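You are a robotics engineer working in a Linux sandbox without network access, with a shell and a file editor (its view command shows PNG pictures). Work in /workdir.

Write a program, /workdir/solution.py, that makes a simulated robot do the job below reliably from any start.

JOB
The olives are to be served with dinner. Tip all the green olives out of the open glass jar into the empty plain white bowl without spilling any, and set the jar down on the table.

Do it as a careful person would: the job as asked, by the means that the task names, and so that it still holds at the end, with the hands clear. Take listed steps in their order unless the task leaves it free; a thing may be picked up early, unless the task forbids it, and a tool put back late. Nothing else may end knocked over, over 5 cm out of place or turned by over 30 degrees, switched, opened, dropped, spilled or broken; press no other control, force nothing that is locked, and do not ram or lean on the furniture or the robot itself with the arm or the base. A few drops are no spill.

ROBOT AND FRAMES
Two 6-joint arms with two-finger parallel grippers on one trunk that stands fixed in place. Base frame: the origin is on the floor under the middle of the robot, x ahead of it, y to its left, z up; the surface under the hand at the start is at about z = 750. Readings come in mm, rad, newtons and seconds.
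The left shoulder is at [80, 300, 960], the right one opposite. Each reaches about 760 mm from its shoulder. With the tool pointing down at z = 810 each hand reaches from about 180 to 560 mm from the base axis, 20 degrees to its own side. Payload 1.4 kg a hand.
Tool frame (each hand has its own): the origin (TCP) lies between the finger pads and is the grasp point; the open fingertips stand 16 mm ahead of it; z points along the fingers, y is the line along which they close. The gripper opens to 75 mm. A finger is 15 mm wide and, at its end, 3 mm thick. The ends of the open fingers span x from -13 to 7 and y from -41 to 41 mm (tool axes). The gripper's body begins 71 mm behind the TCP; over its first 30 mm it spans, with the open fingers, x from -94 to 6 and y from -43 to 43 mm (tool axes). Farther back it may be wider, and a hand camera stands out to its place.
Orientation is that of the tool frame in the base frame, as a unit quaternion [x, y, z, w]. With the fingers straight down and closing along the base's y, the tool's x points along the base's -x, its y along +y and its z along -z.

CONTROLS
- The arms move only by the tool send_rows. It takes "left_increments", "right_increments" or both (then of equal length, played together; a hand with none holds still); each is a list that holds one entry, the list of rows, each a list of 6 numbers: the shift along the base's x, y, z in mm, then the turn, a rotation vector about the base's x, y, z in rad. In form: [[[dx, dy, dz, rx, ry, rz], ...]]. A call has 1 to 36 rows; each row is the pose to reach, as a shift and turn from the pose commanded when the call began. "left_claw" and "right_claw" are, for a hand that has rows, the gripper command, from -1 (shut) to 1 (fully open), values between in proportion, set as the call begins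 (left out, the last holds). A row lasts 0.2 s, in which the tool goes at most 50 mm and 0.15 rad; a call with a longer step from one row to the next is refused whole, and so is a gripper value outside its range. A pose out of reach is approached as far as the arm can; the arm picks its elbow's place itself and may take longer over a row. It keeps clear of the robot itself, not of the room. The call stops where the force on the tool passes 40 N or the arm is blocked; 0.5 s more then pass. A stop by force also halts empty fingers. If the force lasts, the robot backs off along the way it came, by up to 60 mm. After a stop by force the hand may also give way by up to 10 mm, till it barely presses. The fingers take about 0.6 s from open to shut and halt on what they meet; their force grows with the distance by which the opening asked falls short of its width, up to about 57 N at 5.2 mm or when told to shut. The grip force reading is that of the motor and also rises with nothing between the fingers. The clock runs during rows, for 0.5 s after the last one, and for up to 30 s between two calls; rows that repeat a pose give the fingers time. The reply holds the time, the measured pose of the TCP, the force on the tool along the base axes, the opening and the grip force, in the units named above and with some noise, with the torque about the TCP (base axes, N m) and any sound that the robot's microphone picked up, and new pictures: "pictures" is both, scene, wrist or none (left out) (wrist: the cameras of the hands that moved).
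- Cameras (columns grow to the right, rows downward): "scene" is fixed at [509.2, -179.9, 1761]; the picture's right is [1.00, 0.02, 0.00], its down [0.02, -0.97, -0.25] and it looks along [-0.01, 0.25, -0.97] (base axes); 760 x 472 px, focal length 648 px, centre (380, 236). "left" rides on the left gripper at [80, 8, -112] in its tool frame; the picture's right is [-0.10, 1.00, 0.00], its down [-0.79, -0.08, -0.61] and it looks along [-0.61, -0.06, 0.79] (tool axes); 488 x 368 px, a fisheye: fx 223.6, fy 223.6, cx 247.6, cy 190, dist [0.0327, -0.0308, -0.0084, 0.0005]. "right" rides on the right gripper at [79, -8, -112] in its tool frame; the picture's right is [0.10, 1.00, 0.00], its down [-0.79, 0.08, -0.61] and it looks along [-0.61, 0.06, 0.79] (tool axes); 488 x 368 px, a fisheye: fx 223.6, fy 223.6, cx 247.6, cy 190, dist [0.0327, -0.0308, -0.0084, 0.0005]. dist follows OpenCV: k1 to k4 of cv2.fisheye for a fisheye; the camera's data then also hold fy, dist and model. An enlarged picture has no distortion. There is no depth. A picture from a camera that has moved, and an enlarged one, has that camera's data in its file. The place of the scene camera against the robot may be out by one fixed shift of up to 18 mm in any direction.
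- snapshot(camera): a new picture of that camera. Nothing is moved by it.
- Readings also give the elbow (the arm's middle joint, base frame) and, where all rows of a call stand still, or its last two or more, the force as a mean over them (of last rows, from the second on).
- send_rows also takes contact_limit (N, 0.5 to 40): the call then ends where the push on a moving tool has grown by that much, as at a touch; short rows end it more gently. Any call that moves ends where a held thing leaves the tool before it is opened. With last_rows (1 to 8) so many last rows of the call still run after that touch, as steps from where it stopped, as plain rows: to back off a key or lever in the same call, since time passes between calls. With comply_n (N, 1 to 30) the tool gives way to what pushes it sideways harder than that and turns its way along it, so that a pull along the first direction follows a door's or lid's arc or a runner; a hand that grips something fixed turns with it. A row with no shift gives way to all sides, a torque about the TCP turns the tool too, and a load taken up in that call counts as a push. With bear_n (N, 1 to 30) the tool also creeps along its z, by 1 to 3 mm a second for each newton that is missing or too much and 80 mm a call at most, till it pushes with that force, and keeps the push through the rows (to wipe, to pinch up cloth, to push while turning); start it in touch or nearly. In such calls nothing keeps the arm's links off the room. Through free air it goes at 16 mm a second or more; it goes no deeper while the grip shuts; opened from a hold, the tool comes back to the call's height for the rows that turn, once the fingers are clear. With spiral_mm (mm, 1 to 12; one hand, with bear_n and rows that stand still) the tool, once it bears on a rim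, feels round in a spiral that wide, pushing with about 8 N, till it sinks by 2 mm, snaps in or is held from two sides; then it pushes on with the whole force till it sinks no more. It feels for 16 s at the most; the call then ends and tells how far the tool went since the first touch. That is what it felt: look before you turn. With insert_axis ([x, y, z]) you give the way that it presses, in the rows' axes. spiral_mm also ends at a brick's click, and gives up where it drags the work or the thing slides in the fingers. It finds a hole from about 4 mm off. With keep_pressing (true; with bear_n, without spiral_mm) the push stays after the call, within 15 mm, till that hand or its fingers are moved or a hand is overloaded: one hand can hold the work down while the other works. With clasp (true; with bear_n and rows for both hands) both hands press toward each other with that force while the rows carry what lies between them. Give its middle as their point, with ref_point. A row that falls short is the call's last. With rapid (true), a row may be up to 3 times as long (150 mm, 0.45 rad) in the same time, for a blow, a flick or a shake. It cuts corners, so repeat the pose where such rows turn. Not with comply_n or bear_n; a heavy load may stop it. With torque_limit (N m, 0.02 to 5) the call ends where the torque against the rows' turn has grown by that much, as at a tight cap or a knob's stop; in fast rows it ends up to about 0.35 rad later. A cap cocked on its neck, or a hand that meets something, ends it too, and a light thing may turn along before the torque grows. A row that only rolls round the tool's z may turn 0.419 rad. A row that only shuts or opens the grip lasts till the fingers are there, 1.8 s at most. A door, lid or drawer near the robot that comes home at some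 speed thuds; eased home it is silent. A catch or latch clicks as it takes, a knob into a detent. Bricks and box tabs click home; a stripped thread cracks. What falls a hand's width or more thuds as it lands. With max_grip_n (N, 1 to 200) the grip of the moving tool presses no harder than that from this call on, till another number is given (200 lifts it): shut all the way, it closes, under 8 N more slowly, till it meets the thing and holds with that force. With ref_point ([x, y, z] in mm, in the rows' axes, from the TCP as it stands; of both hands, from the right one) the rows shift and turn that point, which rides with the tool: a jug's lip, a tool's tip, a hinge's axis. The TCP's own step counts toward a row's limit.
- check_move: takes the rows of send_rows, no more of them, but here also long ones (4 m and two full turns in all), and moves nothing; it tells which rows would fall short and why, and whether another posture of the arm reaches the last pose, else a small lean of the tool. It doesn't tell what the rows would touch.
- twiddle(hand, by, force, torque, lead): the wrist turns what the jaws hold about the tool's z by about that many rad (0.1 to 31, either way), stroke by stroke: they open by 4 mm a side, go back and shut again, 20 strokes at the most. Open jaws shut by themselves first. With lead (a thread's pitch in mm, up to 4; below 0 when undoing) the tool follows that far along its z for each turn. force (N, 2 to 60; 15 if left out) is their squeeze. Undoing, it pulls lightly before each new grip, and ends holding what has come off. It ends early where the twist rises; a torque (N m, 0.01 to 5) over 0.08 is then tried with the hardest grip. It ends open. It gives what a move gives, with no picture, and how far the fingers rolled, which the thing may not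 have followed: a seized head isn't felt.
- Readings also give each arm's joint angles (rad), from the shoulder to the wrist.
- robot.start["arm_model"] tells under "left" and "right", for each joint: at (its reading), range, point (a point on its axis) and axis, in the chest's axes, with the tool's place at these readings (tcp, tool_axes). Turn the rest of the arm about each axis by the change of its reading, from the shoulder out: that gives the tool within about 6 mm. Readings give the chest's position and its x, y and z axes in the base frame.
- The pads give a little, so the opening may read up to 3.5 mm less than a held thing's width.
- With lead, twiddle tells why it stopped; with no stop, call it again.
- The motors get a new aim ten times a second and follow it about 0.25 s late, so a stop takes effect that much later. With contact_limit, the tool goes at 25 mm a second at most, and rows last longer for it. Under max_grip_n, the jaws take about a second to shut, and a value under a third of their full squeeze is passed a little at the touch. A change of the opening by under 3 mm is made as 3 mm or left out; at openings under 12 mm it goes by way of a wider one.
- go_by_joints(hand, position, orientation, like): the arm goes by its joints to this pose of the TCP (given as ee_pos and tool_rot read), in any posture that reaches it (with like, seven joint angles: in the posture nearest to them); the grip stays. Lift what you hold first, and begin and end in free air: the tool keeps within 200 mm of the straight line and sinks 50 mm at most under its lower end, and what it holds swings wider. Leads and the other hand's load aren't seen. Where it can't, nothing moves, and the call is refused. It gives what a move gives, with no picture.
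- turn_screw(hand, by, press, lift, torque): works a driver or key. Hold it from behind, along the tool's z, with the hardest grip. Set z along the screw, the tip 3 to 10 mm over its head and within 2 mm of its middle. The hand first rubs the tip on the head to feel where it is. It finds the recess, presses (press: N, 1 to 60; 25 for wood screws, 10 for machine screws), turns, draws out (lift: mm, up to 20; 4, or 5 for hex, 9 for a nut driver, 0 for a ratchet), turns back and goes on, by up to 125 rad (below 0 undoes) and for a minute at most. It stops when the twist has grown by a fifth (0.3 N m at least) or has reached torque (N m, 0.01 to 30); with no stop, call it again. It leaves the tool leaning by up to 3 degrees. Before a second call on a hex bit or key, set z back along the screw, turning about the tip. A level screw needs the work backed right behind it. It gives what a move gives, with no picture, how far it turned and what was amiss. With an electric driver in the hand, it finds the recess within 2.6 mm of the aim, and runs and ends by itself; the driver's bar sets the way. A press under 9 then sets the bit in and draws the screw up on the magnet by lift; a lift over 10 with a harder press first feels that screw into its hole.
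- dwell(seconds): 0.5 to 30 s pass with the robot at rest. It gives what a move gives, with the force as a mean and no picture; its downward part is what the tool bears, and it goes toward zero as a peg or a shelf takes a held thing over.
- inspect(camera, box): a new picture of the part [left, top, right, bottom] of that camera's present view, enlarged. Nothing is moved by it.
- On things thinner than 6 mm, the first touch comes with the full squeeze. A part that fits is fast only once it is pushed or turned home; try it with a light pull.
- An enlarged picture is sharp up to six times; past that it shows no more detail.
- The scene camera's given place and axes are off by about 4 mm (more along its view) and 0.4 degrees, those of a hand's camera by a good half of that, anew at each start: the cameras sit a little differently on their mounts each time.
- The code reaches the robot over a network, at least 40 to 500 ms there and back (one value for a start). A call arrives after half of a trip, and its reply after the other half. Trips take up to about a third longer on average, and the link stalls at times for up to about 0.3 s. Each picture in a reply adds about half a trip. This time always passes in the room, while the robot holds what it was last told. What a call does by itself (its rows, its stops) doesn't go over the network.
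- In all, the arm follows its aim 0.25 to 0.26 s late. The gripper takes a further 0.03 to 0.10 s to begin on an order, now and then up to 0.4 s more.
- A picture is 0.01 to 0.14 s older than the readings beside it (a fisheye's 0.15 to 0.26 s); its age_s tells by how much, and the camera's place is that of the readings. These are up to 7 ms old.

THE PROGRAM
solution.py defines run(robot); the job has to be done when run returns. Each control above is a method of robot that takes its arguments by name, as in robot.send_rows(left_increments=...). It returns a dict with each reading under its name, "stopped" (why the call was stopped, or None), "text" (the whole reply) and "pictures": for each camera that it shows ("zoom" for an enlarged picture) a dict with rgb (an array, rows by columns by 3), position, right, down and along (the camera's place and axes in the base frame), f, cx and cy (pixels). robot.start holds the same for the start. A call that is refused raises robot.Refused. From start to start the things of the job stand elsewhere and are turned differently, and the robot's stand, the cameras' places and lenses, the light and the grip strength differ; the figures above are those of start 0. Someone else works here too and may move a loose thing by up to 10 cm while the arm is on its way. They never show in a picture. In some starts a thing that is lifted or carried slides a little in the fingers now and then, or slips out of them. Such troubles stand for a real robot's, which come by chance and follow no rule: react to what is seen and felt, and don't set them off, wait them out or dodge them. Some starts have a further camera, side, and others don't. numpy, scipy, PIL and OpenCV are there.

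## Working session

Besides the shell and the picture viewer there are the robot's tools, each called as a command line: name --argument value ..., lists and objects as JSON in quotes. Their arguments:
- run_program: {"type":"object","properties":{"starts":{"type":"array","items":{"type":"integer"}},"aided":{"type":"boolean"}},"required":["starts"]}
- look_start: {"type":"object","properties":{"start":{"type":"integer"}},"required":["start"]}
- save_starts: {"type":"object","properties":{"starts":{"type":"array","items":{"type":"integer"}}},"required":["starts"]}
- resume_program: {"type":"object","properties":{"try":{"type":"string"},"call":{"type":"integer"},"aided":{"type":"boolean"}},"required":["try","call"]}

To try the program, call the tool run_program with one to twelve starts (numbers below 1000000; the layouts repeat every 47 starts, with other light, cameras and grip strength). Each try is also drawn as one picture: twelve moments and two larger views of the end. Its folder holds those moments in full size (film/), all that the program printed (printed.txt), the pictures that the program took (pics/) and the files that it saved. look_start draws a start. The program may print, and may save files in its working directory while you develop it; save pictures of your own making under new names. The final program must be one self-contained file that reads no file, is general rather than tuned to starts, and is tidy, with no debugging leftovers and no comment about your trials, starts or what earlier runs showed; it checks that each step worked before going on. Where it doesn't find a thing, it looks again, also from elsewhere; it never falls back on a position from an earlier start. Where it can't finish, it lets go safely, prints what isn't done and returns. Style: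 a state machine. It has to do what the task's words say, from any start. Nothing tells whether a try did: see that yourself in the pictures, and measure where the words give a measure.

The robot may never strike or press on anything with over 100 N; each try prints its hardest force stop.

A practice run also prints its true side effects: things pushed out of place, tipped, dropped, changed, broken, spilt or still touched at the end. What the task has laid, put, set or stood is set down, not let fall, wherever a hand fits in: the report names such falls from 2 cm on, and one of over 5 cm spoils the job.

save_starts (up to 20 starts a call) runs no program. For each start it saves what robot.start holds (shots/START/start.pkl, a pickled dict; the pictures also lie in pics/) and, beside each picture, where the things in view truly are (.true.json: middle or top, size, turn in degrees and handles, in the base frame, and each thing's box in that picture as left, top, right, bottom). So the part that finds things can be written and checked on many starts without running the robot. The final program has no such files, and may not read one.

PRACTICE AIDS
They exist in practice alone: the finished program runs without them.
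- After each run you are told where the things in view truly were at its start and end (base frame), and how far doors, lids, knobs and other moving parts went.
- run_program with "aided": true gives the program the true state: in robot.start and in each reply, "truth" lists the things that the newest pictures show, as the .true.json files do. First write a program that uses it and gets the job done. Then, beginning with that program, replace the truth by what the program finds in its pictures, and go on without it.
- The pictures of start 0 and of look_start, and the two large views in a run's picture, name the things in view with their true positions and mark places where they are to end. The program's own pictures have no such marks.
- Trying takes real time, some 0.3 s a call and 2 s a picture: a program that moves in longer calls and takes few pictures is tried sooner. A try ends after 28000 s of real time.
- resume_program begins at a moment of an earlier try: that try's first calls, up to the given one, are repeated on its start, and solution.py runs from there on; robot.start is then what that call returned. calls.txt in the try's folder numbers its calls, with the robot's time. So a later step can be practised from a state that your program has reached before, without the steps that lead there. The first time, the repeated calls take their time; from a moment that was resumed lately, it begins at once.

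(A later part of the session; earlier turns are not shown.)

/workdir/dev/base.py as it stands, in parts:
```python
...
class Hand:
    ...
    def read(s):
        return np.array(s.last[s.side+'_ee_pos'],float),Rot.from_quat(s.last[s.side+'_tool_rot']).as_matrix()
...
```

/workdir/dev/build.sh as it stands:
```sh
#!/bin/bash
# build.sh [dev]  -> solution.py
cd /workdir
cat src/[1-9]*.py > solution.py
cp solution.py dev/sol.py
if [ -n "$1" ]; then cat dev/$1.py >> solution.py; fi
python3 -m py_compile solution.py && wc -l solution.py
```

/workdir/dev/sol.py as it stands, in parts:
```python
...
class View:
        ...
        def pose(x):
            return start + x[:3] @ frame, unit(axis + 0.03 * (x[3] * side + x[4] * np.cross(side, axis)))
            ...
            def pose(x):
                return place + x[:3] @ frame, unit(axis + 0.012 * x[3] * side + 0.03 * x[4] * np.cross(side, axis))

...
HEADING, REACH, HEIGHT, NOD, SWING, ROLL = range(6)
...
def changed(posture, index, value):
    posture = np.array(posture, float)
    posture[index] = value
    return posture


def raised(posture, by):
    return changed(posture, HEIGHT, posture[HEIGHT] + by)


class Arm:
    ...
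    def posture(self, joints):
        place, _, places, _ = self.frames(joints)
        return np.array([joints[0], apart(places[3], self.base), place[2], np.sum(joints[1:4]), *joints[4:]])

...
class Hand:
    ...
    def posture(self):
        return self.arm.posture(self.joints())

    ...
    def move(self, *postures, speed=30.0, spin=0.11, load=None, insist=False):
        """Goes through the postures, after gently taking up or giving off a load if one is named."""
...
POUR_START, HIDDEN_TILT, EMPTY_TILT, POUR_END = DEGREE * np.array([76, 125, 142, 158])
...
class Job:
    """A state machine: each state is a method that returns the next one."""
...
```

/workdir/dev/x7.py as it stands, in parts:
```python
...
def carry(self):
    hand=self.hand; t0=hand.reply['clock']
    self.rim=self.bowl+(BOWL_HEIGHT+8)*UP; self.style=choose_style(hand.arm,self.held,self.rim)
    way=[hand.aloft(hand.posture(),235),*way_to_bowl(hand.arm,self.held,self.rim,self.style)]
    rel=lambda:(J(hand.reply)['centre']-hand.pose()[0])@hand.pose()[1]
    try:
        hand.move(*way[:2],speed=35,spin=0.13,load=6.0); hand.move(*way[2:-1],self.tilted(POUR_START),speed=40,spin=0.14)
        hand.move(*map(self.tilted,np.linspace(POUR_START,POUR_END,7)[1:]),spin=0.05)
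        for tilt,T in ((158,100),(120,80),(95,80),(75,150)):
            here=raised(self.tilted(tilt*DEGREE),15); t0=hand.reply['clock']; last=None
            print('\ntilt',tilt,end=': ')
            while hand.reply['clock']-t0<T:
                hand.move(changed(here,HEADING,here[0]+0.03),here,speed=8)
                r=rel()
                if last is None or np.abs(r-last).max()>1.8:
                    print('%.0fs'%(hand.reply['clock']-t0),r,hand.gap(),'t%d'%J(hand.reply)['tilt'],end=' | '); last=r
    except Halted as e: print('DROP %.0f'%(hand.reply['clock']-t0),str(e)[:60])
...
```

run_program --starts '[0,8,1,2]' --aided true

```text
start 0: the program ran to its end; ended at 106 s after 52 calls; force stops 0; side effects: none; picture: runs/038_start0/film.png
truly, at the start (base frame, mm): jar of green olives middle [684.0, 201.0, 816.0], turned -161.0 degrees; cereal bowl middle [602.0, -66.0, 784.0], turned -52.0 degrees; lid middle [550.0, 250.0, 757.0], turned -90.0 degrees; dinner fork middle [705.0, -383.0, 772.0], turned 19.0 degrees; piece of stuffing middle [763.0, -320.0, 769.0], turned -51.0 degrees; piece of stuffing middle [784.0, -327.0, 768.0], turned -90.0 degrees
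truly, at the end (base frame, mm): jar of green olives middle [619.0, 107.0, 819.0], turned -82.0 degrees; cereal bowl middle [602.0, -66.0, 784.0], turned -52.0 degrees; pint glass middle [907.0, -52.0, 829.0], turned -90.0 degrees; lid middle [550.0, 250.0, 757.0], turned -90.0 degrees; piece of stuffing middle [763.0, -320.0, 769.0], turned -51.0 degrees; piece of stuffing middle [784.0, -327.0, 768.0], turned -90.0 degrees; stuffed squash middle [853.0, -289.0, 783.0]; dinner fork middle [705.0, -383.0, 772.0], turned 19.0 degrees; place mat middle [831.0, -326.0, 752.0], turned -90.0 degrees; dinner plate middle [840.0, -334.0, 765.0], turned -90.0 degrees; tongs middle [932.0, 173.0, 765.0], turned -90.0 degrees; tongs arm middle [984.0, 97.0, 767.0], turned to -0.0 degrees (shut 0.0, open 44.0)
truly, parts that move: burger sauce bottle flip lid turns from 0 (shut) to 150 (open) degrees: -0 at the start, -0 to -0 on the way, -0 at the end; tongs arm turns from 0 (shut) to 44 (open) degrees: -0 at the start, -0 to -0 on the way, -0 at the end
DROP 13 stopped in row 12 (left hand): the held thing left the tool;

start 8: the program ran to its end; ended at 470 s after 195 calls; force stops 0; side effects: pickle jar tipped; pickle jar is still touched; picture: runs/038_start8/film.png
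truly, at the start (base frame, mm): jar of green olives middle [592.0, 191.0, 816.0], turned 29.0 degrees; cereal bowl middle [517.0, -49.0, 784.0], turned 122.0 degrees; lid middle [550.0, 300.0, 757.0], turned -90.0 degrees; dinner fork middle [705.0, -333.0, 772.0], turned 19.0 degrees; piece of stuffing middle [763.0, -270.0, 769.0], turned -51.0 degrees; piece of stuffing middle [784.0, -277.0, 768.0], turned -90.0 degrees
truly, at the end (base frame, mm): jar of green olives middle [530.0, 52.0, 925.0], turned 139.0 degrees; cereal bowl middle [517.0, -49.0, 784.0], turned 122.0 degrees; lid middle [550.0, 300.0, 757.0], turned -90.0 degrees; piece of stuffing middle [763.0, -270.0, 769.0], turned -51.0 degrees; dinner fork middle [705.0, -333.0, 772.0], turned 19.0 degrees; piece of stuffing middle [784.0, -277.0, 768.0], turned -90.0 degrees; pint glass middle [907.0, -2.0, 829.0], turned -90.0 degrees; stuffed squash middle [853.0, -239.0, 783.0]
truly, parts that move: burger sauce bottle flip lid turns from 0 (shut) to 150 (open) degrees: -0 at the start, -0 to -0 on the way, -0 at the end; tongs arm turns from 0 (shut) to 44 (open) degrees: -0 at the start, -0 to -0 on the way, -0 at the end

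tilt 158: 2s [-63.  -1.  27.] 63.2 t163 | 44s [-63.  -0.  29.] 63.2 t163 | 
tilt 120: 3s [-66.   2.  28.] 63.2 t124 | 40s [-64.   4.  32.] 63.2 t122 | 77s [-61.   3.  33.] 63.2 t122 | 
tilt 95: 3s [-63.   3.  33.] 63.2 t97 | 15s [-57.   3.  40.] 63.2 t98 | 37s [-52.   4.  47.] 62.8 t97 | 69s [-50.   5.  50.] 62.8 t97 | 
tilt 75: 3s [-51.   3.  50.] 62.8 t79 | 52s [-55.   4.  48.] 62.8 t79 | 54s [-59.   5.  47.] 62.8 t78 | 71s [-58.   4.  45.] 62.8 t78 | 76s [-59.   4.  47.] 62.8 t78 | 102s [-63.   5.  44.] 62.8 t77 |

start 1: the program ran to its end; ended at 538 s after 226 calls; force stops 0; side effects: pickle jar tipped; pickle jar is still touched; picture: runs/038_start1/film.png
truly, at the start (base frame, mm): jar of green olives middle [676.0, 103.0, 816.0], turned -160.0 degrees; cereal bowl middle [673.0, -111.0, 784.0], turned 55.0 degrees; lid middle [500.0, 200.0, 757.0], turned -90.0 degrees; dinner fork middle [655.0, -433.0, 772.0], turned 19.0 degrees; piece of stuffing middle [713.0, -370.0, 769.0], turned -51.0 degrees; piece of stuffing middle [734.0, -377.0, 768.0], turned -90.0 degrees; place mat middle [781.0, -376.0, 752.0], turned -90.0 degrees; dinner plate middle [790.0, -384.0, 765.0], turned -90.0 degrees; stuffed squash middle [803.0, -339.0, 783.0]
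truly, at the end (base frame, mm): jar of green olives middle [568.0, -53.0, 943.0], turned -102.0 degrees; cereal bowl middle [673.0, -111.0, 784.0], turned 55.0 degrees; pint glass middle [857.0, -102.0, 829.0], turned -90.0 degrees; piece of stuffing middle [713.0, -370.0, 769.0], turned -51.0 degrees; stuffed squash middle [803.0, -339.0, 783.0]; piece of stuffing middle [734.0, -377.0, 768.0], turned -90.0 degrees; lid middle [500.0, 200.0, 757.0], turned -90.0 degrees; dinner fork middle [655.0, -433.0, 772.0], turned 19.0 degrees; place mat middle [781.0, -376.0, 752.0], turned -90.0 degrees; dinner plate middle [790.0, -384.0, 765.0], turned -90.0 degrees; tongs middle [882.0, 123.0, 765.0], turned -90.0 degrees; tongs arm middle [934.0, 47.0, 767.0], turned to -0.0 degrees (shut 0.0, open 44.0); chip middle [999.0, -97.0, 777.0], turned -93.0 degrees; chip middle [997.0, -98.0, 765.0], turned -90.0 degrees; chip middle [996.0, -181.0, 771.0], turned -87.0 degrees; chip middle [1011.0, -79.0, 779.0], turned -93.0 degrees
truly, parts that move: tongs arm turns from 0 (shut) to 44 (open) degrees: -0 at the start, -0 to -0 on the way, -0 at the end; burger sauce bottle flip lid turns from 0 (shut) to 150 (open) degrees: -0 at the start, -0 to -0 on the way, -0 at the end

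tilt 158: 2s [-94.  27.  24.] 62.9 t152 | 5s [-96.  26.  25.] 62.9 t151 | 15s [-94.  26.  25.] 62.9 t152 | 49s [-91.  25.  29.] 62.9 t150 | 73s [-91.  24.  27.] 62.9 t150 | 75s [-91.  26.  29.] 62.9 t150 | 78s [-91.  24.  28.] 62.9 t150 | 99s [-89.  23.  32.] 62.9 t149 | 
tilt 120: 3s [-94.  -2.  34.] 62.9 t112 | 13s [-92.  -2.  32.] 62.9 t113 | 18s [-94.  -2.  33.] 62.9 t113 | 
tilt 95: 3s [-86. -17.  33.] 62.9 t88 | 5s [-89. -16.  31.] 62.9 t88 | 8s [-87. -16.  30.] 62.9 t88 | 15s [-88. -16.  32.] 62.9 t89 | 39s [-91. -15.  29.] 62.9 t88 | 44s [-95. -14.  25.] 62.9 t88 | 
tilt 75: 3s [-87. -23.  26.] 62.9 t68 | 13s [-86. -22.  23.] 62.9 t68 | 18s [-87. -23.  26.] 62.9 t68 | 105s [-86. -24.  23.] 62.9 t68 | 114s [-87. -24.  26.] 62.9 t68 | 121s [-86. -23.  24.] 62.9 t68 |

start 2: the program ran to its end; ended at 468 s after 197 calls; force stops 0; side effects: pickle jar tipped; pickle jar is still touched; picture: runs/038_start2/film.png
truly, at the start (base frame, mm): jar of green olives middle [485.0, 98.0, 816.0], turned 50.0 degrees; cereal bowl middle [448.0, -74.0, 784.0], turned -156.0 degrees; lid middle [500.0, 300.0, 757.0], turned -90.0 degrees; dinner fork middle [655.0, -333.0, 772.0], turned 19.0 degrees; piece of stuffing middle [713.0, -270.0, 769.0], turned -51.0 degrees; piece of stuffing middle [734.0, -277.0, 768.0], turned -90.0 degrees; place mat middle [781.0, -276.0, 752.0], turned -90.0 degrees; dinner plate middle [790.0, -284.0, 765.0], turned -90.0 degrees; stuffed squash middle [803.0, -239.0, 783.0]
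truly, at the end (base frame, mm): jar of green olives middle [486.0, 24.0, 922.0], turned 155.0 degrees; cereal bowl middle [448.0, -74.0, 784.0], turned -156.0 degrees; piece of stuffing middle [713.0, -270.0, 769.0], turned -51.0 degrees; lid middle [500.0, 300.0, 757.0], turned -90.0 degrees; dinner fork middle [655.0, -333.0, 772.0], turned 19.0 degrees; piece of stuffing middle [734.0, -277.0, 768.0], turned -90.0 degrees; pint glass middle [857.0, -2.0, 829.0], turned -90.0 degrees; stuffed squash middle [803.0, -239.0, 783.0]; place mat middle [781.0, -276.0, 752.0], turned -90.0 degrees

tilt 158: 2s [-56.   1.  38.] 62.9 t158 | 33s [-53.   1.  40.] 62.9 t156 | 
tilt 120: 3s [-55.   4.  41.] 62.9 t122 | 15s [-52.   3.  43.] 62.9 t121 | 30s [-50.   4.  48.] 62.9 t120 | 40s [-48.   3.  46.] 62.9 t120 | 49s [-50.   4.  48.] 62.9 t120 | 66s [-48.   4.  46.] 62.9 t121 | 73s [-49.   4.  48.] 62.9 t121 | 
tilt 95: 3s [-51.   5.  51.] 62.9 t97 | 22s [-47.   5.  56.] 62.9 t97 | 69s [-46.   5.  54.] 62.9 t97 | 
tilt 75: 3s [-48.   5.  54.] 62.9 t80 | 5s [-53.   5.  52.] 62.9 t79 | 19s [-58.   6.  48.] 62.9 t78 | 120s [-61.   6.  47.] 62.9 t77 |
```

```bash
cd /workdir && python3 - <<'E'
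s=open('/workdir/dev/x7.py').read()
s=s.replace("        hand.move(*map(self.tilted,np.linspace(POUR_START,POUR_END,7)[1:]),spin=0.05)\n","        print('W',hand.load,hand.reply[hand.side+'_gripper_force'],self.held.place-self.grip.jar.place)\n").replace("((158,100),(120,80),(95,80),(75,150))","((76,200),)")
open('/workdir/dev/x7.py','w').write(s)
E
dev/build.sh x7
```

```text
1121 solution.py
```

run_program --starts '[0,8,1,2]' --aided true

```text
start 0: the program ran to its end; ended at 141 s after 69 calls; force stops 0; side effects: none; picture: runs/039_start0/film.png
truly, at the start (base frame, mm): jar of green olives middle [684.0, 201.0, 816.0], turned -161.0 degrees; cereal bowl middle [602.0, -66.0, 784.0], turned -52.0 degrees; lid middle [550.0, 250.0, 757.0], turned -90.0 degrees; dinner fork middle [705.0, -383.0, 772.0], turned 19.0 degrees; piece of stuffing middle [763.0, -320.0, 769.0], turned -51.0 degrees; piece of stuffing middle [784.0, -327.0, 768.0], turned -90.0 degrees
truly, at the end (base frame, mm): jar of green olives middle [581.0, 130.0, 817.0], turned -74.0 degrees; cereal bowl middle [602.0, -66.0, 784.0], turned -52.0 degrees; pint glass middle [907.0, -52.0, 829.0], turned -90.0 degrees; lid middle [550.0, 250.0, 757.0], turned -90.0 degrees; piece of stuffing middle [763.0, -320.0, 769.0], turned -51.0 degrees; piece of stuffing middle [784.0, -327.0, 768.0], turned -90.0 degrees; stuffed squash middle [853.0, -289.0, 783.0]; dinner fork middle [705.0, -383.0, 772.0], turned 19.0 degrees; tongs middle [932.0, 173.0, 765.0], turned -90.0 degrees; place mat middle [831.0, -326.0, 752.0], turned -90.0 degrees; dinner plate middle [840.0, -334.0, 765.0], turned -90.0 degrees; tongs arm middle [984.0, 97.0, 767.0], turned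 to -0.0 degrees (shut 0.0, open 44.0)
truly, parts that move: burger sauce bottle flip lid turns from 0 (shut) to 150 (open) degrees: -0 at the start, -0 to -0 on the way, -0 at the end; tongs arm turns from 0 (shut) to 44 (open) degrees: -0 at the start, -0 to -0 on the way, -0 at the end
W 5.454664962145213 57.0 [1. 0. 0.]

tilt 76: 3s [-71.  16.  42.] 62.8 t74 | 8s [-72.  17.  43.] 62.8 t73 | DROP 34 stopped in row 8 (left hand): the held thing left the tool;

start 8: the program ran to its end; ended at 238 s after 102 calls; force stops 0; side effects: pickle jar tipped; pickle jar is still touched; picture: runs/039_start8/film.png
truly, at the start (base frame, mm): jar of green olives middle [592.0, 191.0, 816.0], turned 29.0 degrees; cereal bowl middle [517.0, -49.0, 784.0], turned 122.0 degrees; lid middle [550.0, 300.0, 757.0], turned -90.0 degrees; dinner fork middle [705.0, -333.0, 772.0], turned 19.0 degrees; piece of stuffing middle [763.0, -270.0, 769.0], turned -51.0 degrees; piece of stuffing middle [784.0, -277.0, 768.0], turned -90.0 degrees
truly, at the end (base frame, mm): jar of green olives middle [506.0, 61.0, 917.0], turned 142.0 degrees; cereal bowl middle [517.0, -49.0, 784.0], turned 122.0 degrees; lid middle [550.0, 300.0, 757.0], turned -90.0 degrees; piece of stuffing middle [763.0, -270.0, 769.0], turned -51.0 degrees; dinner fork middle [705.0, -333.0, 772.0], turned 19.0 degrees; piece of stuffing middle [784.0, -277.0, 768.0], turned -90.0 degrees; pint glass middle [907.0, -2.0, 829.0], turned -90.0 degrees; stuffed squash middle [853.0, -239.0, 783.0]
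truly, parts that move: burger sauce bottle flip lid turns from 0 (shut) to 150 (open) degrees: -0 at the start, -0 to -0 on the way, -0 at the end; tongs arm turns from 0 (shut) to 44 (open) degrees: -0 at the start, -0 to -0 on the way, -0 at the end
W 5.606242290252314 55.9 [ 0.  0. -2.]

tilt 76: 2s [-69.   3.  25.] 63.2 t79 | 17s [-72.   5.  22.] 63.2 t77 | 82s [-76.   8.  23.] 63.2 t74 |

start 1: the program ran to its end; ended at 128 s after 65 calls; force stops 0; side effects: cereal bowl tipped; cereal bowl was pushed out of place; picture: runs/039_start1/film.png
truly, at the start (base frame, mm): jar of green olives middle [676.0, 103.0, 816.0], turned -160.0 degrees; cereal bowl middle [673.0, -111.0, 784.0], turned 55.0 degrees; lid middle [500.0, 200.0, 757.0], turned -90.0 degrees; dinner fork middle [655.0, -433.0, 772.0], turned 19.0 degrees; piece of stuffing middle [713.0, -370.0, 769.0], turned -51.0 degrees; piece of stuffing middle [734.0, -377.0, 768.0], turned -90.0 degrees; place mat middle [781.0, -376.0, 752.0], turned -90.0 degrees; dinner plate middle [790.0, -384.0, 765.0], turned -90.0 degrees; stuffed squash middle [803.0, -339.0, 783.0]
truly, at the end (base frame, mm): jar of green olives middle [604.0, -102.0, 834.0], turned 167.0 degrees; cereal bowl middle [635.0, -119.0, 798.0], turned 45.0 degrees; pint glass middle [857.0, -102.0, 829.0], turned -90.0 degrees; piece of stuffing middle [713.0, -370.0, 769.0], turned -51.0 degrees; piece of stuffing middle [734.0, -377.0, 768.0], turned -90.0 degrees; stuffed squash middle [803.0, -339.0, 783.0]; lid middle [500.0, 200.0, 757.0], turned -90.0 degrees; dinner fork middle [655.0, -433.0, 772.0], turned 19.0 degrees; place mat middle [781.0, -376.0, 752.0], turned -90.0 degrees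; dinner plate middle [790.0, -384.0, 765.0], turned -90.0 degrees
truly, parts that move: tongs arm turns from 0 (shut) to 44 (open) degrees: -0 at the start, -0 to -0 on the way, -0 at the end; burger sauce bottle flip lid turns from 0 (shut) to 150 (open) degrees: -0 at the start, -0 to -0 on the way, -0 at the end
Trouble in 'fetch': stopped in row 17 (left hand): the held thing left the tool; the commanded pose is now the measured one
DROP 4 stopped in row 17 (right hand): the held thing left the tool

start 2: the program ran to its end; ended at 32 s after 18 calls; force stops 0; side effects: none; picture: runs/039_start2/film.png
truly, at the start (base frame, mm): jar of green olives middle [485.0, 98.0, 816.0], turned 50.0 degrees; cereal bowl middle [448.0, -74.0, 784.0], turned -156.0 degrees; lid middle [500.0, 300.0, 757.0], turned -90.0 degrees; dinner fork middle [655.0, -333.0, 772.0], turned 19.0 degrees; piece of stuffing middle [713.0, -270.0, 769.0], turned -51.0 degrees; piece of stuffing middle [734.0, -277.0, 768.0], turned -90.0 degrees; place mat middle [781.0, -276.0, 752.0], turned -90.0 degrees; dinner plate middle [790.0, -284.0, 765.0], turned -90.0 degrees; stuffed squash middle [803.0, -239.0, 783.0]
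truly, at the end (base frame, mm): jar of green olives middle [498.0, 91.0, 816.0], turned 44.0 degrees; cereal bowl middle [448.0, -74.0, 784.0], turned -156.0 degrees; lid middle [500.0, 300.0, 757.0], turned -90.0 degrees; pint glass middle [857.0, -2.0, 829.0], turned -90.0 degrees; dinner fork middle [655.0, -333.0, 772.0], turned 19.0 degrees
DROP 4 stopped in row 13 (left hand): the held thing left the tool;
```

```bash
cd /workdir && cat > dev/x8.py <<'E'


np.set_printoptions(suppress=True, precision=1, linewidth=200)
_N=[0]
def J(r): return [t for t in r['truth'] if t['name'].startswith('jar')][0]
def lift(self):
    hand=self.hand; _N[0]+=1; t0=hand.reply['clock']; v=(10,35)[_N[0]%2]
    rel=lambda: hand.pose()[0][2]-J(hand.reply)['centre'][2]
    r0=rel()+2; low=hand.posture(); here=raised(low,70); r=0
    print('v%d:'%v,end=' ')
    try:
        hand.move(raised(low,15),speed=5,load=6.0); print('%.0f'%(rel()-r0),end=' ')
        for k in range(3 if v==10 else 6):
            hand.move(here,changed(here,HEADING,here[0]+0.12*hand.outward),here,raised(low,25),speed=v); r=rel()-r0; print('%.0f'%r,end=' ')
    except Halted as e:
        print('DROP %.0f'%(hand.reply['clock']-t0),str(e)[11:17],J(hand.reply)['tilt'])
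        return None if _N[0]>=12 or J(hand.reply)['tilt']>30 else self.recover
    print('kept %.0f'%(hand.reply['clock']-t0)); self.held=self.taken=self.held._replace(place=self.held.place-r*self.held.axis)
    return None if _N[0]>=12 else self.set_down
Job.lift=lift
Job.MOST_VISITS=60
E
dev/build.sh x8
```

```text
1120 solution.py
```

run_program --starts '[0,8,1,2]' --aided true

```text
start 0: the program ran to its end; ended at 862 s after 428 calls; force stops 0; side effects: pickle jar is still touched; picture: runs/040_start0/film.png
truly, at the start (base frame, mm): jar of green olives middle [684.0, 201.0, 816.0], turned -161.0 degrees; cereal bowl middle [602.0, -66.0, 784.0], turned -52.0 degrees; lid middle [550.0, 250.0, 757.0], turned -90.0 degrees; dinner fork middle [705.0, -383.0, 772.0], turned 19.0 degrees; piece of stuffing middle [763.0, -320.0, 769.0], turned -51.0 degrees; piece of stuffing middle [784.0, -327.0, 768.0], turned -90.0 degrees
truly, at the end (base frame, mm): jar of green olives middle [522.0, 126.0, 839.0], turned -161.0 degrees; cereal bowl middle [602.0, -66.0, 784.0], turned -52.0 degrees; lid middle [550.0, 250.0, 757.0], turned -90.0 degrees; tongs middle [932.0, 173.0, 765.0], turned -90.0 degrees; pint glass middle [907.0, -52.0, 829.0], turned -90.0 degrees
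truly, parts that move: burger sauce bottle flip lid turns from 0 (shut) to 150 (open) degrees: -0 at the start, -0 to -0 on the way, -0 at the end; tongs arm turns from 0 (shut) to 44 (open) degrees: -0 at the start, -0 to -0 on the way, -0 at the end
v35: 0 1 5 5 5 5 5 kept 19
v10: -0 1 1 5 kept 20
v35: 0 0 0 0 1 0 4 kept 19
v10: -1 3 9 9 kept 21
v35: 0 0 6 5 6 12 DROP 20 row 10 0
v10: 0 0 0 12 kept 21
v35: 0 DROP 6 row 5  0
v10: 1 DROP 7 row 13 0
v35: 0 1 1 4 4 10 9 kept 19
v10: -0 4 6 5 kept 20
v35: 1 0 1 0 0 8 7 kept 19
Trouble in 'grasp': the fingers do not get round the neck
v10: 0 0 0 -0 kept 21

start 8: the program ran to its end; ended at 725 s after 333 calls; force stops 0; side effects: pickle jar is still touched; picture: runs/040_start8/film.png
truly, at the start (base frame, mm): jar of green olives middle [592.0, 191.0, 816.0], turned 29.0 degrees; cereal bowl middle [517.0, -49.0, 784.0], turned 122.0 degrees; lid middle [550.0, 300.0, 757.0], turned -90.0 degrees; dinner fork middle [705.0, -333.0, 772.0], turned 19.0 degrees; piece of stuffing middle [763.0, -270.0, 769.0], turned -51.0 degrees; piece of stuffing middle [784.0, -277.0, 768.0], turned -90.0 degrees
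truly, at the end (base frame, mm): jar of green olives middle [597.0, 282.0, 833.0], turned 36.0 degrees; cereal bowl middle [517.0, -49.0, 784.0], turned 122.0 degrees; lid middle [529.0, 318.0, 757.0], turned -92.0 degrees; tongs middle [932.0, 223.0, 765.0], turned -90.0 degrees; burger sauce bottle flip lid middle [900.0, 530.0, 950.0], turned to -0.0 degrees (shut 0.0, open 150.0); burger sauce bottle middle [900.0, 530.0, 848.0], turned -30.0 degrees; tongs arm middle [984.0, 147.0, 767.0], turned to -0.0 degrees (shut 0.0, open 44.0); pint glass middle [907.0, -2.0, 829.0], turned -90.0 degrees
truly, parts that move: burger sauce bottle flip lid turns from 0 (shut) to 150 (open) degrees: -0 at the start, -0 to -0 on the way, -0 at the end; tongs arm turns from 0 (shut) to 44 (open) degrees: -0 at the start, -0 to -0 on the way, -0 at the end
v35: 1 -0 1 0 5 5 4 kept 21
v10: 0 0 -0 0 kept 21
v35: 0 0 -0 8 DROP 14 row 6  0
v10: -1 -0 -1 -0 kept 21
v35: -0 -1 6 6 5 6 5 kept 21
v10: 0 5 4 12 kept 22
v35: -1 0 0 5 4 5 4 kept 21
v10: -1 -1 6 6 kept 22
Trouble in 'set_down': stopped in row 5 (left hand): the held thing left the tool; the commanded pose is now the measured one
Trouble in 'grasp': the fingers do not get round the neck
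v35: -0 4 4 4 DROP 15 row 10 0
v10: -0 5 5 DROP 18 row 5  0
v35: 2 0 1 4 6 6 10 kept 21
v10: -1 0 -0 0 kept 22

start 1: the program ran to its end; ended at 986 s after 482 calls; force stops 0; side effects: pickle jar is still touched; picture: runs/040_start1/film.png
truly, at the start (base frame, mm): jar of green olives middle [676.0, 103.0, 816.0], turned -160.0 degrees; cereal bowl middle [673.0, -111.0, 784.0], turned 55.0 degrees; lid middle [500.0, 200.0, 757.0], turned -90.0 degrees; dinner fork middle [655.0, -433.0, 772.0], turned 19.0 degrees; piece of stuffing middle [713.0, -370.0, 769.0], turned -51.0 degrees; piece of stuffing middle [734.0, -377.0, 768.0], turned -90.0 degrees; place mat middle [781.0, -376.0, 752.0], turned -90.0 degrees; dinner plate middle [790.0, -384.0, 765.0], turned -90.0 degrees; stuffed squash middle [803.0, -339.0, 783.0]
truly, at the end (base frame, mm): jar of green olives middle [478.0, 18.0, 844.0], turned -167.0 degrees; cereal bowl middle [673.0, -111.0, 784.0], turned 55.0 degrees; lid middle [500.0, 200.0, 757.0], turned -90.0 degrees; pint glass middle [857.0, -102.0, 829.0], turned -90.0 degrees; tongs middle [882.0, 123.0, 765.0], turned -90.0 degrees
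truly, parts that move: tongs arm turns from 0 (shut) to 44 (open) degrees: -0 at the start, -0 to -0 on the way, -0 at the end; burger sauce bottle flip lid turns from 0 (shut) to 150 (open) degrees: -0 at the start, -0 to -0 on the way, -0 at the end
v35: -1 -0 0 0 1 5 4 kept 20
v10: -1 -1 -0 2 kept 21
v35: -1 -1 DROP 9 row 9  0
v10: -0 1 DROP 14 row 20 0
v35: -0 4 DROP 9 row 9  0
v10: -2 -2 DROP 15 row 24 0
v35: -0 6 8 9 DROP 15 row 9  0
v10: -1 -2 -1 -1 kept 21
v35: -2 -1 -2 6 5 5 5 kept 20
Trouble in 'set_down': stopped in row 8 (right hand): the held thing left the tool; the commanded pose is now the measured one
v10: -1 -0 -0 0 kept 21
v35: -1 2 1 2 2 2 2 kept 21
v10: -1 -0 -0 -1 kept 21

start 2: the program ran to its end; ended at 649 s after 291 calls; force stops 0; side effects: none; picture: runs/040_start2/film.png
truly, at the start (base frame, mm): jar of green olives middle [485.0, 98.0, 816.0], turned 50.0 degrees; cereal bowl middle [448.0, -74.0, 784.0], turned -156.0 degrees; lid middle [500.0, 300.0, 757.0], turned -90.0 degrees; dinner fork middle [655.0, -333.0, 772.0], turned 19.0 degrees; piece of stuffing middle [713.0, -270.0, 769.0], turned -51.0 degrees; piece of stuffing middle [734.0, -277.0, 768.0], turned -90.0 degrees; place mat middle [781.0, -276.0, 752.0], turned -90.0 degrees; dinner plate middle [790.0, -284.0, 765.0], turned -90.0 degrees; stuffed squash middle [803.0, -239.0, 783.0]
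truly, at the end (base frame, mm): jar of green olives middle [536.0, 183.0, 816.0], turned 53.0 degrees; cereal bowl middle [448.0, -74.0, 784.0], turned -156.0 degrees; lid middle [500.0, 300.0, 757.0], turned -90.0 degrees; tongs middle [882.0, 223.0, 765.0], turned -90.0 degrees; pint glass middle [857.0, -2.0, 829.0], turned -90.0 degrees; dinner fork middle [655.0, -333.0, 772.0], turned 19.0 degrees
truly, parts that move: tongs arm turns from 0 (shut) to 44 (open) degrees: -0 at the start, -0 to -0 on the way, -0 at the end; burger sauce bottle flip lid turns from 0 (shut) to 150 (open) degrees: -0 at the start, -0 to -0 on the way, -0 at the end
v35: -0 -0 0 0 -0 0 0 kept 20
v10: 0 6 6 6 kept 21
v35: 0 2 2 7 7 7 8 kept 20
v10: 0 1 4 4 kept 21
v35: -0 -1 -0 0 0 -0 -0 kept 21
v10: -1 -1 -1 DROP 19 row 12 0
v35: 1 0 -0 3 2 2 2 kept 21
v10: -1 -1 -0 -1 kept 21
v35: -1 1 1 6 DROP 15 row 9  0
v10: 6 DROP 8 row 21 0
v35: 0 -0 0 1 -0 7 7 kept 20
v10: -1 DROP 6 row 6  0
```

```bash
cd /workdir; ls; ls src dev; wc -l src/*; cat src/10_head.py src/20_view.py src/30_find.py
```

```text
__pycache__
data.txt
dev
log.txt
pics
runs
shots
solution.py
src
start0
view
dev:
a.py
b.py
base.py
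build.sh
c.py
common.py
d.py
e.py
ed.py
f.py
g.py
kin.py
lay.py
lg.sh
logw.py
p1.py
p2.py
p3.py
p4.py
q1.py
q2.py
q3.py
q4.py
q5.py
q6.py
servo.py
sh.py
sol.py
vis.py
x1.py
x2.py
x3.py
x4.py
x5.py
x6.py
x7.py
x8.py

src:
10_head.py
20_view.py
30_find.py
40_fit.py
50_arm.py
60_plan.py
70_job.py
   90 src/10_head.py
   87 src/20_view.py
   62 src/30_find.py
  154 src/40_fit.py
  241 src/50_arm.py
  102 src/60_plan.py
  363 src/70_job.py
 1099 total
"""Tips the olives from their jar into the white bowl and sets the jar down.

The jar is wider than the gripper, so it is held by its neck. It only runs empty when nearly upside down, which the
wrist allows if it takes the jar sideways with the camera on top. That grip has a short reach, so a jar that stands
far off is first fetched nearer with the camera below. Lengths are in mm, angles in rad, forces in N.
"""
from collections import Counter, namedtuple

import cv2
import numpy as np
from scipy.optimize import minimize
from scipy.spatial.transform import Rotation

UP = np.array([0.0, 0.0, 1.0])
DEGREE = np.pi / 180
TABLE = 750.0
JAR_HEIGHT, JAR_RADIUS, MOUTH_RADIUS = 133.0, 42.0, 30.3
BOWL_HEIGHT, BOWL_RADIUS = 68.0, 74.5
LID_HEIGHT, LID_RADIUS = 14.0, 36.0


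# ---------------------------------------------------------------- geometry

def unit(v):
    v = np.asarray(v, float)
    return v / (np.linalg.norm(v, axis=-1, keepdims=True) + 1e-12)


def turn(vector):
    return Rotation.from_rotvec(vector).as_matrix()


def turn_about(axis, angle):
    """Rotation about x, y or z (axis 0, 1 or 2)."""
    i, j = (axis + 1) % 3, (axis + 2) % 3
    R = np.eye(3)
    R[i, i] = R[j, j] = np.cos(angle)
    R[j, i] = np.sin(angle)
    R[i, j] = -R[j, i]
    return R


def turn_between(a, b):
    a, b = unit(a), unit(b)
    cross = np.cross(a, b)
    return turn(unit(cross) * np.arctan2(np.linalg.norm(cross), a @ b))


def angle_between(a, b):
    return np.arccos(np.clip(unit(a) @ unit(b), -1, 1))


def at_height(place, z):
    return np.array([place[0], place[1], z], float)


def apart(a, b):
    """Distance as seen from above."""
    return np.linalg.norm(np.asarray(a)[..., :2] - np.asarray(b)[..., :2], axis=-1)


def spokes(count, axis=UP):
    """Unit vectors spread evenly round an axis."""
    angles = np.arange(count) * 2 * np.pi / count
    first = unit(np.cross(np.eye(3)[np.argmin(np.abs(axis))], axis))
    return np.outer(np.cos(angles), first) + np.outer(np.sin(angles), np.cross(axis, first))


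def disc(radius, count):
    """Points spread evenly over a level disc."""
    k = np.arange(count) + 0.5
    return radius * np.sqrt(k / count)[:, None] * np.column_stack([np.cos(2.4 * k), np.sin(2.4 * k), 0 * k])


def lattice(*axes):
    return np.stack(np.meshgrid(*axes, indexing="ij"), -1).reshape(-1, len(axes)).astype(float)


def ramp(value, zero, one):
    return np.clip((value - zero) / (one - zero), 0, 1)


def climb(score, size, step=1.0):
    """The local maximum of score nearest to zero, and its value."""
    simplex = np.vstack([np.zeros(size), step * np.eye(size)])
    best = minimize(lambda x: -score(x), simplex[0], method="Nelder-Mead",
                    options={"initial_simplex": simplex, "xatol": 0.05, "fatol": 1e-4, "maxfev": 80 * size})
    return best.x, -best.fun


# ---------------------------------------------------------------- pictures

Sighting = namedtuple("Sighting", "quality place axis", defaults=[UP])


def sample(image, pixels):
    flat = np.clip(pixels.reshape(-1, 2), -1e4, 1e4).astype(np.float32)
    count = len(flat)
    width = min(count, 4096)
    grid = np.pad(flat, ((0, -count % width), (0, 0))).reshape(-1, width, 2)
    values = cv2.remap(image, grid, None, cv2.INTER_LINEAR)
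    return values.reshape((-1,) + image.shape[2:])[:count].reshape(pixels.shape[:-1] + image.shape[2:])


def edge_strength(gx, gy, nx, ny, knee=0.04):
    """From 0 to 1: how clearly the colours change along the normal (nx, ny) and not across it."""
    across = np.sqrt(np.mean((gx * nx + gy * ny) ** 2, axis=-1))
    along = np.sqrt(np.mean((gy * nx - gx * ny) ** 2, axis=-1))
    return np.maximum(across - 1.5 * along, 0) / (across + knee)


class View:
    """A picture with its camera."""

    def __init__(self, picture):
        self.rgb = np.asarray(picture["rgb"]).astype(np.float32)
        self.place = np.array(picture["position"], float)
        self.axes = np.array([picture["right"], picture["down"], picture["along"]], float)
        self.focal = np.array([picture["f"], picture.get("fy", picture["f"])], float)
        self.centre = np.array([picture["cx"], picture["cy"]], float) - 0.5
        self.model, self.dist = picture.get("model"), picture.get("dist")
        self.gradients = {}

    def project(self, points):
        local = (np.asarray(points, float) - self.place) @ self.axes.T
        across, depth, k = local[..., :2], local[..., 2:], self.dist
        off = np.linalg.norm(across, axis=-1, keepdims=True) + 1e-9
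        if self.model == "fisheye":
            angle = np.arctan2(off, depth)
            a2 = np.minimum(angle, 1.35) ** 2
            scale = angle * (1 + a2 * (k[0] + a2 * (k[1] + a2 * (k[2] + a2 * k[3])))) / off
        else:
            scale = 1 / np.maximum(depth, 1.0)
            if self.model == "radial":
                r2 = np.minimum((off * scale) ** 2, 1.5)
                scale = scale * (1 + r2 * (k[0] + r2 * k[1]))
        return self.centre + self.focal * across * scale

    def shows(self, pixels):
        inside = np.all((pixels >= 2) & (pixels <= np.array(self.rgb.shape[1::-1]) - 3), axis=-1)
        if self.model == "fisheye":
            inside &= np.linalg.norm(pixels - self.centre, axis=-1) < 1.05 * self.focal[0]
        return inside

    def logarithm(self, blur, floor):
        return np.log(cv2.GaussianBlur(self.rgb, (0, 0), blur) + floor)

    def gradient(self, blur):
        if blur not in self.gradients:
            image = self.logarithm(blur, 25)
            self.gradients[blur] = [cv2.Sobel(image, cv2.CV_32F, *order) * blur / 8 for order in ((1, 0), (0, 1))]
        return self.gradients[blur]

    def edges(self, points, tangents, blur, knee=0.04):
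        """How clearly an edge runs through each point along its tangent."""
        pixels = self.project(points)
        way = unit(self.project(points + 0.1 * tangents) - pixels)
        gx, gy = (sample(g, pixels) for g in self.gradient(blur))
        return edge_strength(gx, gy, -way[..., 1:], way[..., :1], knee) * self.shows(pixels)

    def colours(self):
        """Maps of olive green, lid green and plain white, with the tablecloth taken as white."""
        image = self.logarithm(1.0, 8)
        pixels = self.project(lattice(np.arange(420, 780, 8), np.arange(-300, 300, 8), [TABLE]))
        cloth = sample(image, pixels)[self.shows(pixels)]
        if len(cloth) < 100:
            cloth = image.reshape(-1, 3)
        cloth = cloth[cloth[:, 1] >= np.percentile(cloth[:, 1], 85) - 0.7]
        image = image - np.median(cloth - cloth[:, 1:2], axis=0) - np.median(cloth[:, 1])
        light = image[..., 1]
        over_red, over_blue = light - image[..., 0], light - image[..., 2]
        return {"olive": ramp(over_red, -0.02, 0.02) * ramp(over_red, 0.2, 0.12)
                * ramp(over_blue - over_red, -0.02, 0.1) * ramp(light, -0.05, -0.35),
                "green": ramp(over_red, 0.3, 0.5) * ramp(over_blue, 0.3, 0.5),
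                "plain": ramp(np.hypot(over_red - 0.02, over_blue), 0.16, 0.07) * ramp(light, -1.2, -0.8)}


# ---------------------------------------------------------------- finding things on the table

TABLE_PLACES = lattice(np.arange(320, 900, 8), np.arange(-420, 421, 8), [TABLE])


def places_near(place, reach):
    return TABLE_PLACES[apart(TABLE_PLACES, place) < reach]


def better(*sightings):
    return max(sightings, key=lambda sighting: sighting.quality)


def share(view, image, points):
    """Mean of a map over each set of points; those outside the picture count as a little."""
    pixels = view.project(points)
    return np.where(view.shows(pixels), sample(image, pixels), 0.25).mean(axis=-1)


def best_place(score, places):
    """Tries the places, then more finely round the best of them."""
    best = places[np.argsort(-score(places[:, None]))[:12]]
    places = (best[:, None] + lattice(np.arange(-6, 7, 2), np.arange(-6, 7, 2), [0])).reshape(-1, 3)
    values = score(places[:, None])
    return Sighting(values.max(), places[np.argmax(values)])


def find_jar(view, colours, places=TABLE_PLACES):
    angles = np.linspace(-1.7, 1.7, 15)[:, None]

    def score(feet):
        away = unit((feet - view.place) * [1, 1, 0])
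        behind = np.cos(angles) * away + np.sin(angles) * np.cross(UP, away)
        return (share(view, colours["olive"], feet + disc(36, 40) + 98 * UP)
                - share(view, colours["olive"], feet + 48 * behind + 105 * UP))
    return best_place(score, places)


def find_heap(view, colours, places):
    return best_place(lambda feet: share(view, colours["olive"], feet + disc(35, 40) + 30 * UP), places)


def find_lid(view, colours, places=TABLE_PLACES):
    def score(feet):
        return (share(view, colours["green"], feet + disc(LID_RADIUS, 30) + LID_HEIGHT * UP)
                - share(view, colours["green"], feet + 52 * spokes(12) + LID_HEIGHT * UP))
    return best_place(score, places)


def find_bowl(view, colours, places=TABLE_PLACES):
    plain = cv2.erode(colours["plain"], np.ones((5, 5)))
    outward = spokes(48)

    def plainness(feet):
        return share(view, plain, feet + disc(64, 60) + BOWL_HEIGHT * UP)

    def score(feet):
        rim = view.edges(feet + BOWL_RADIUS * outward + BOWL_HEIGHT * UP, np.cross(UP, outward), 1.5, knee=0.01)
        return plainness(feet) ** 2 * ramp(rim.mean(axis=-1), 0.0, 0.75)
    return best_place(score, places[np.argsort(-plainness(places[:, None]))[:800]])
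```

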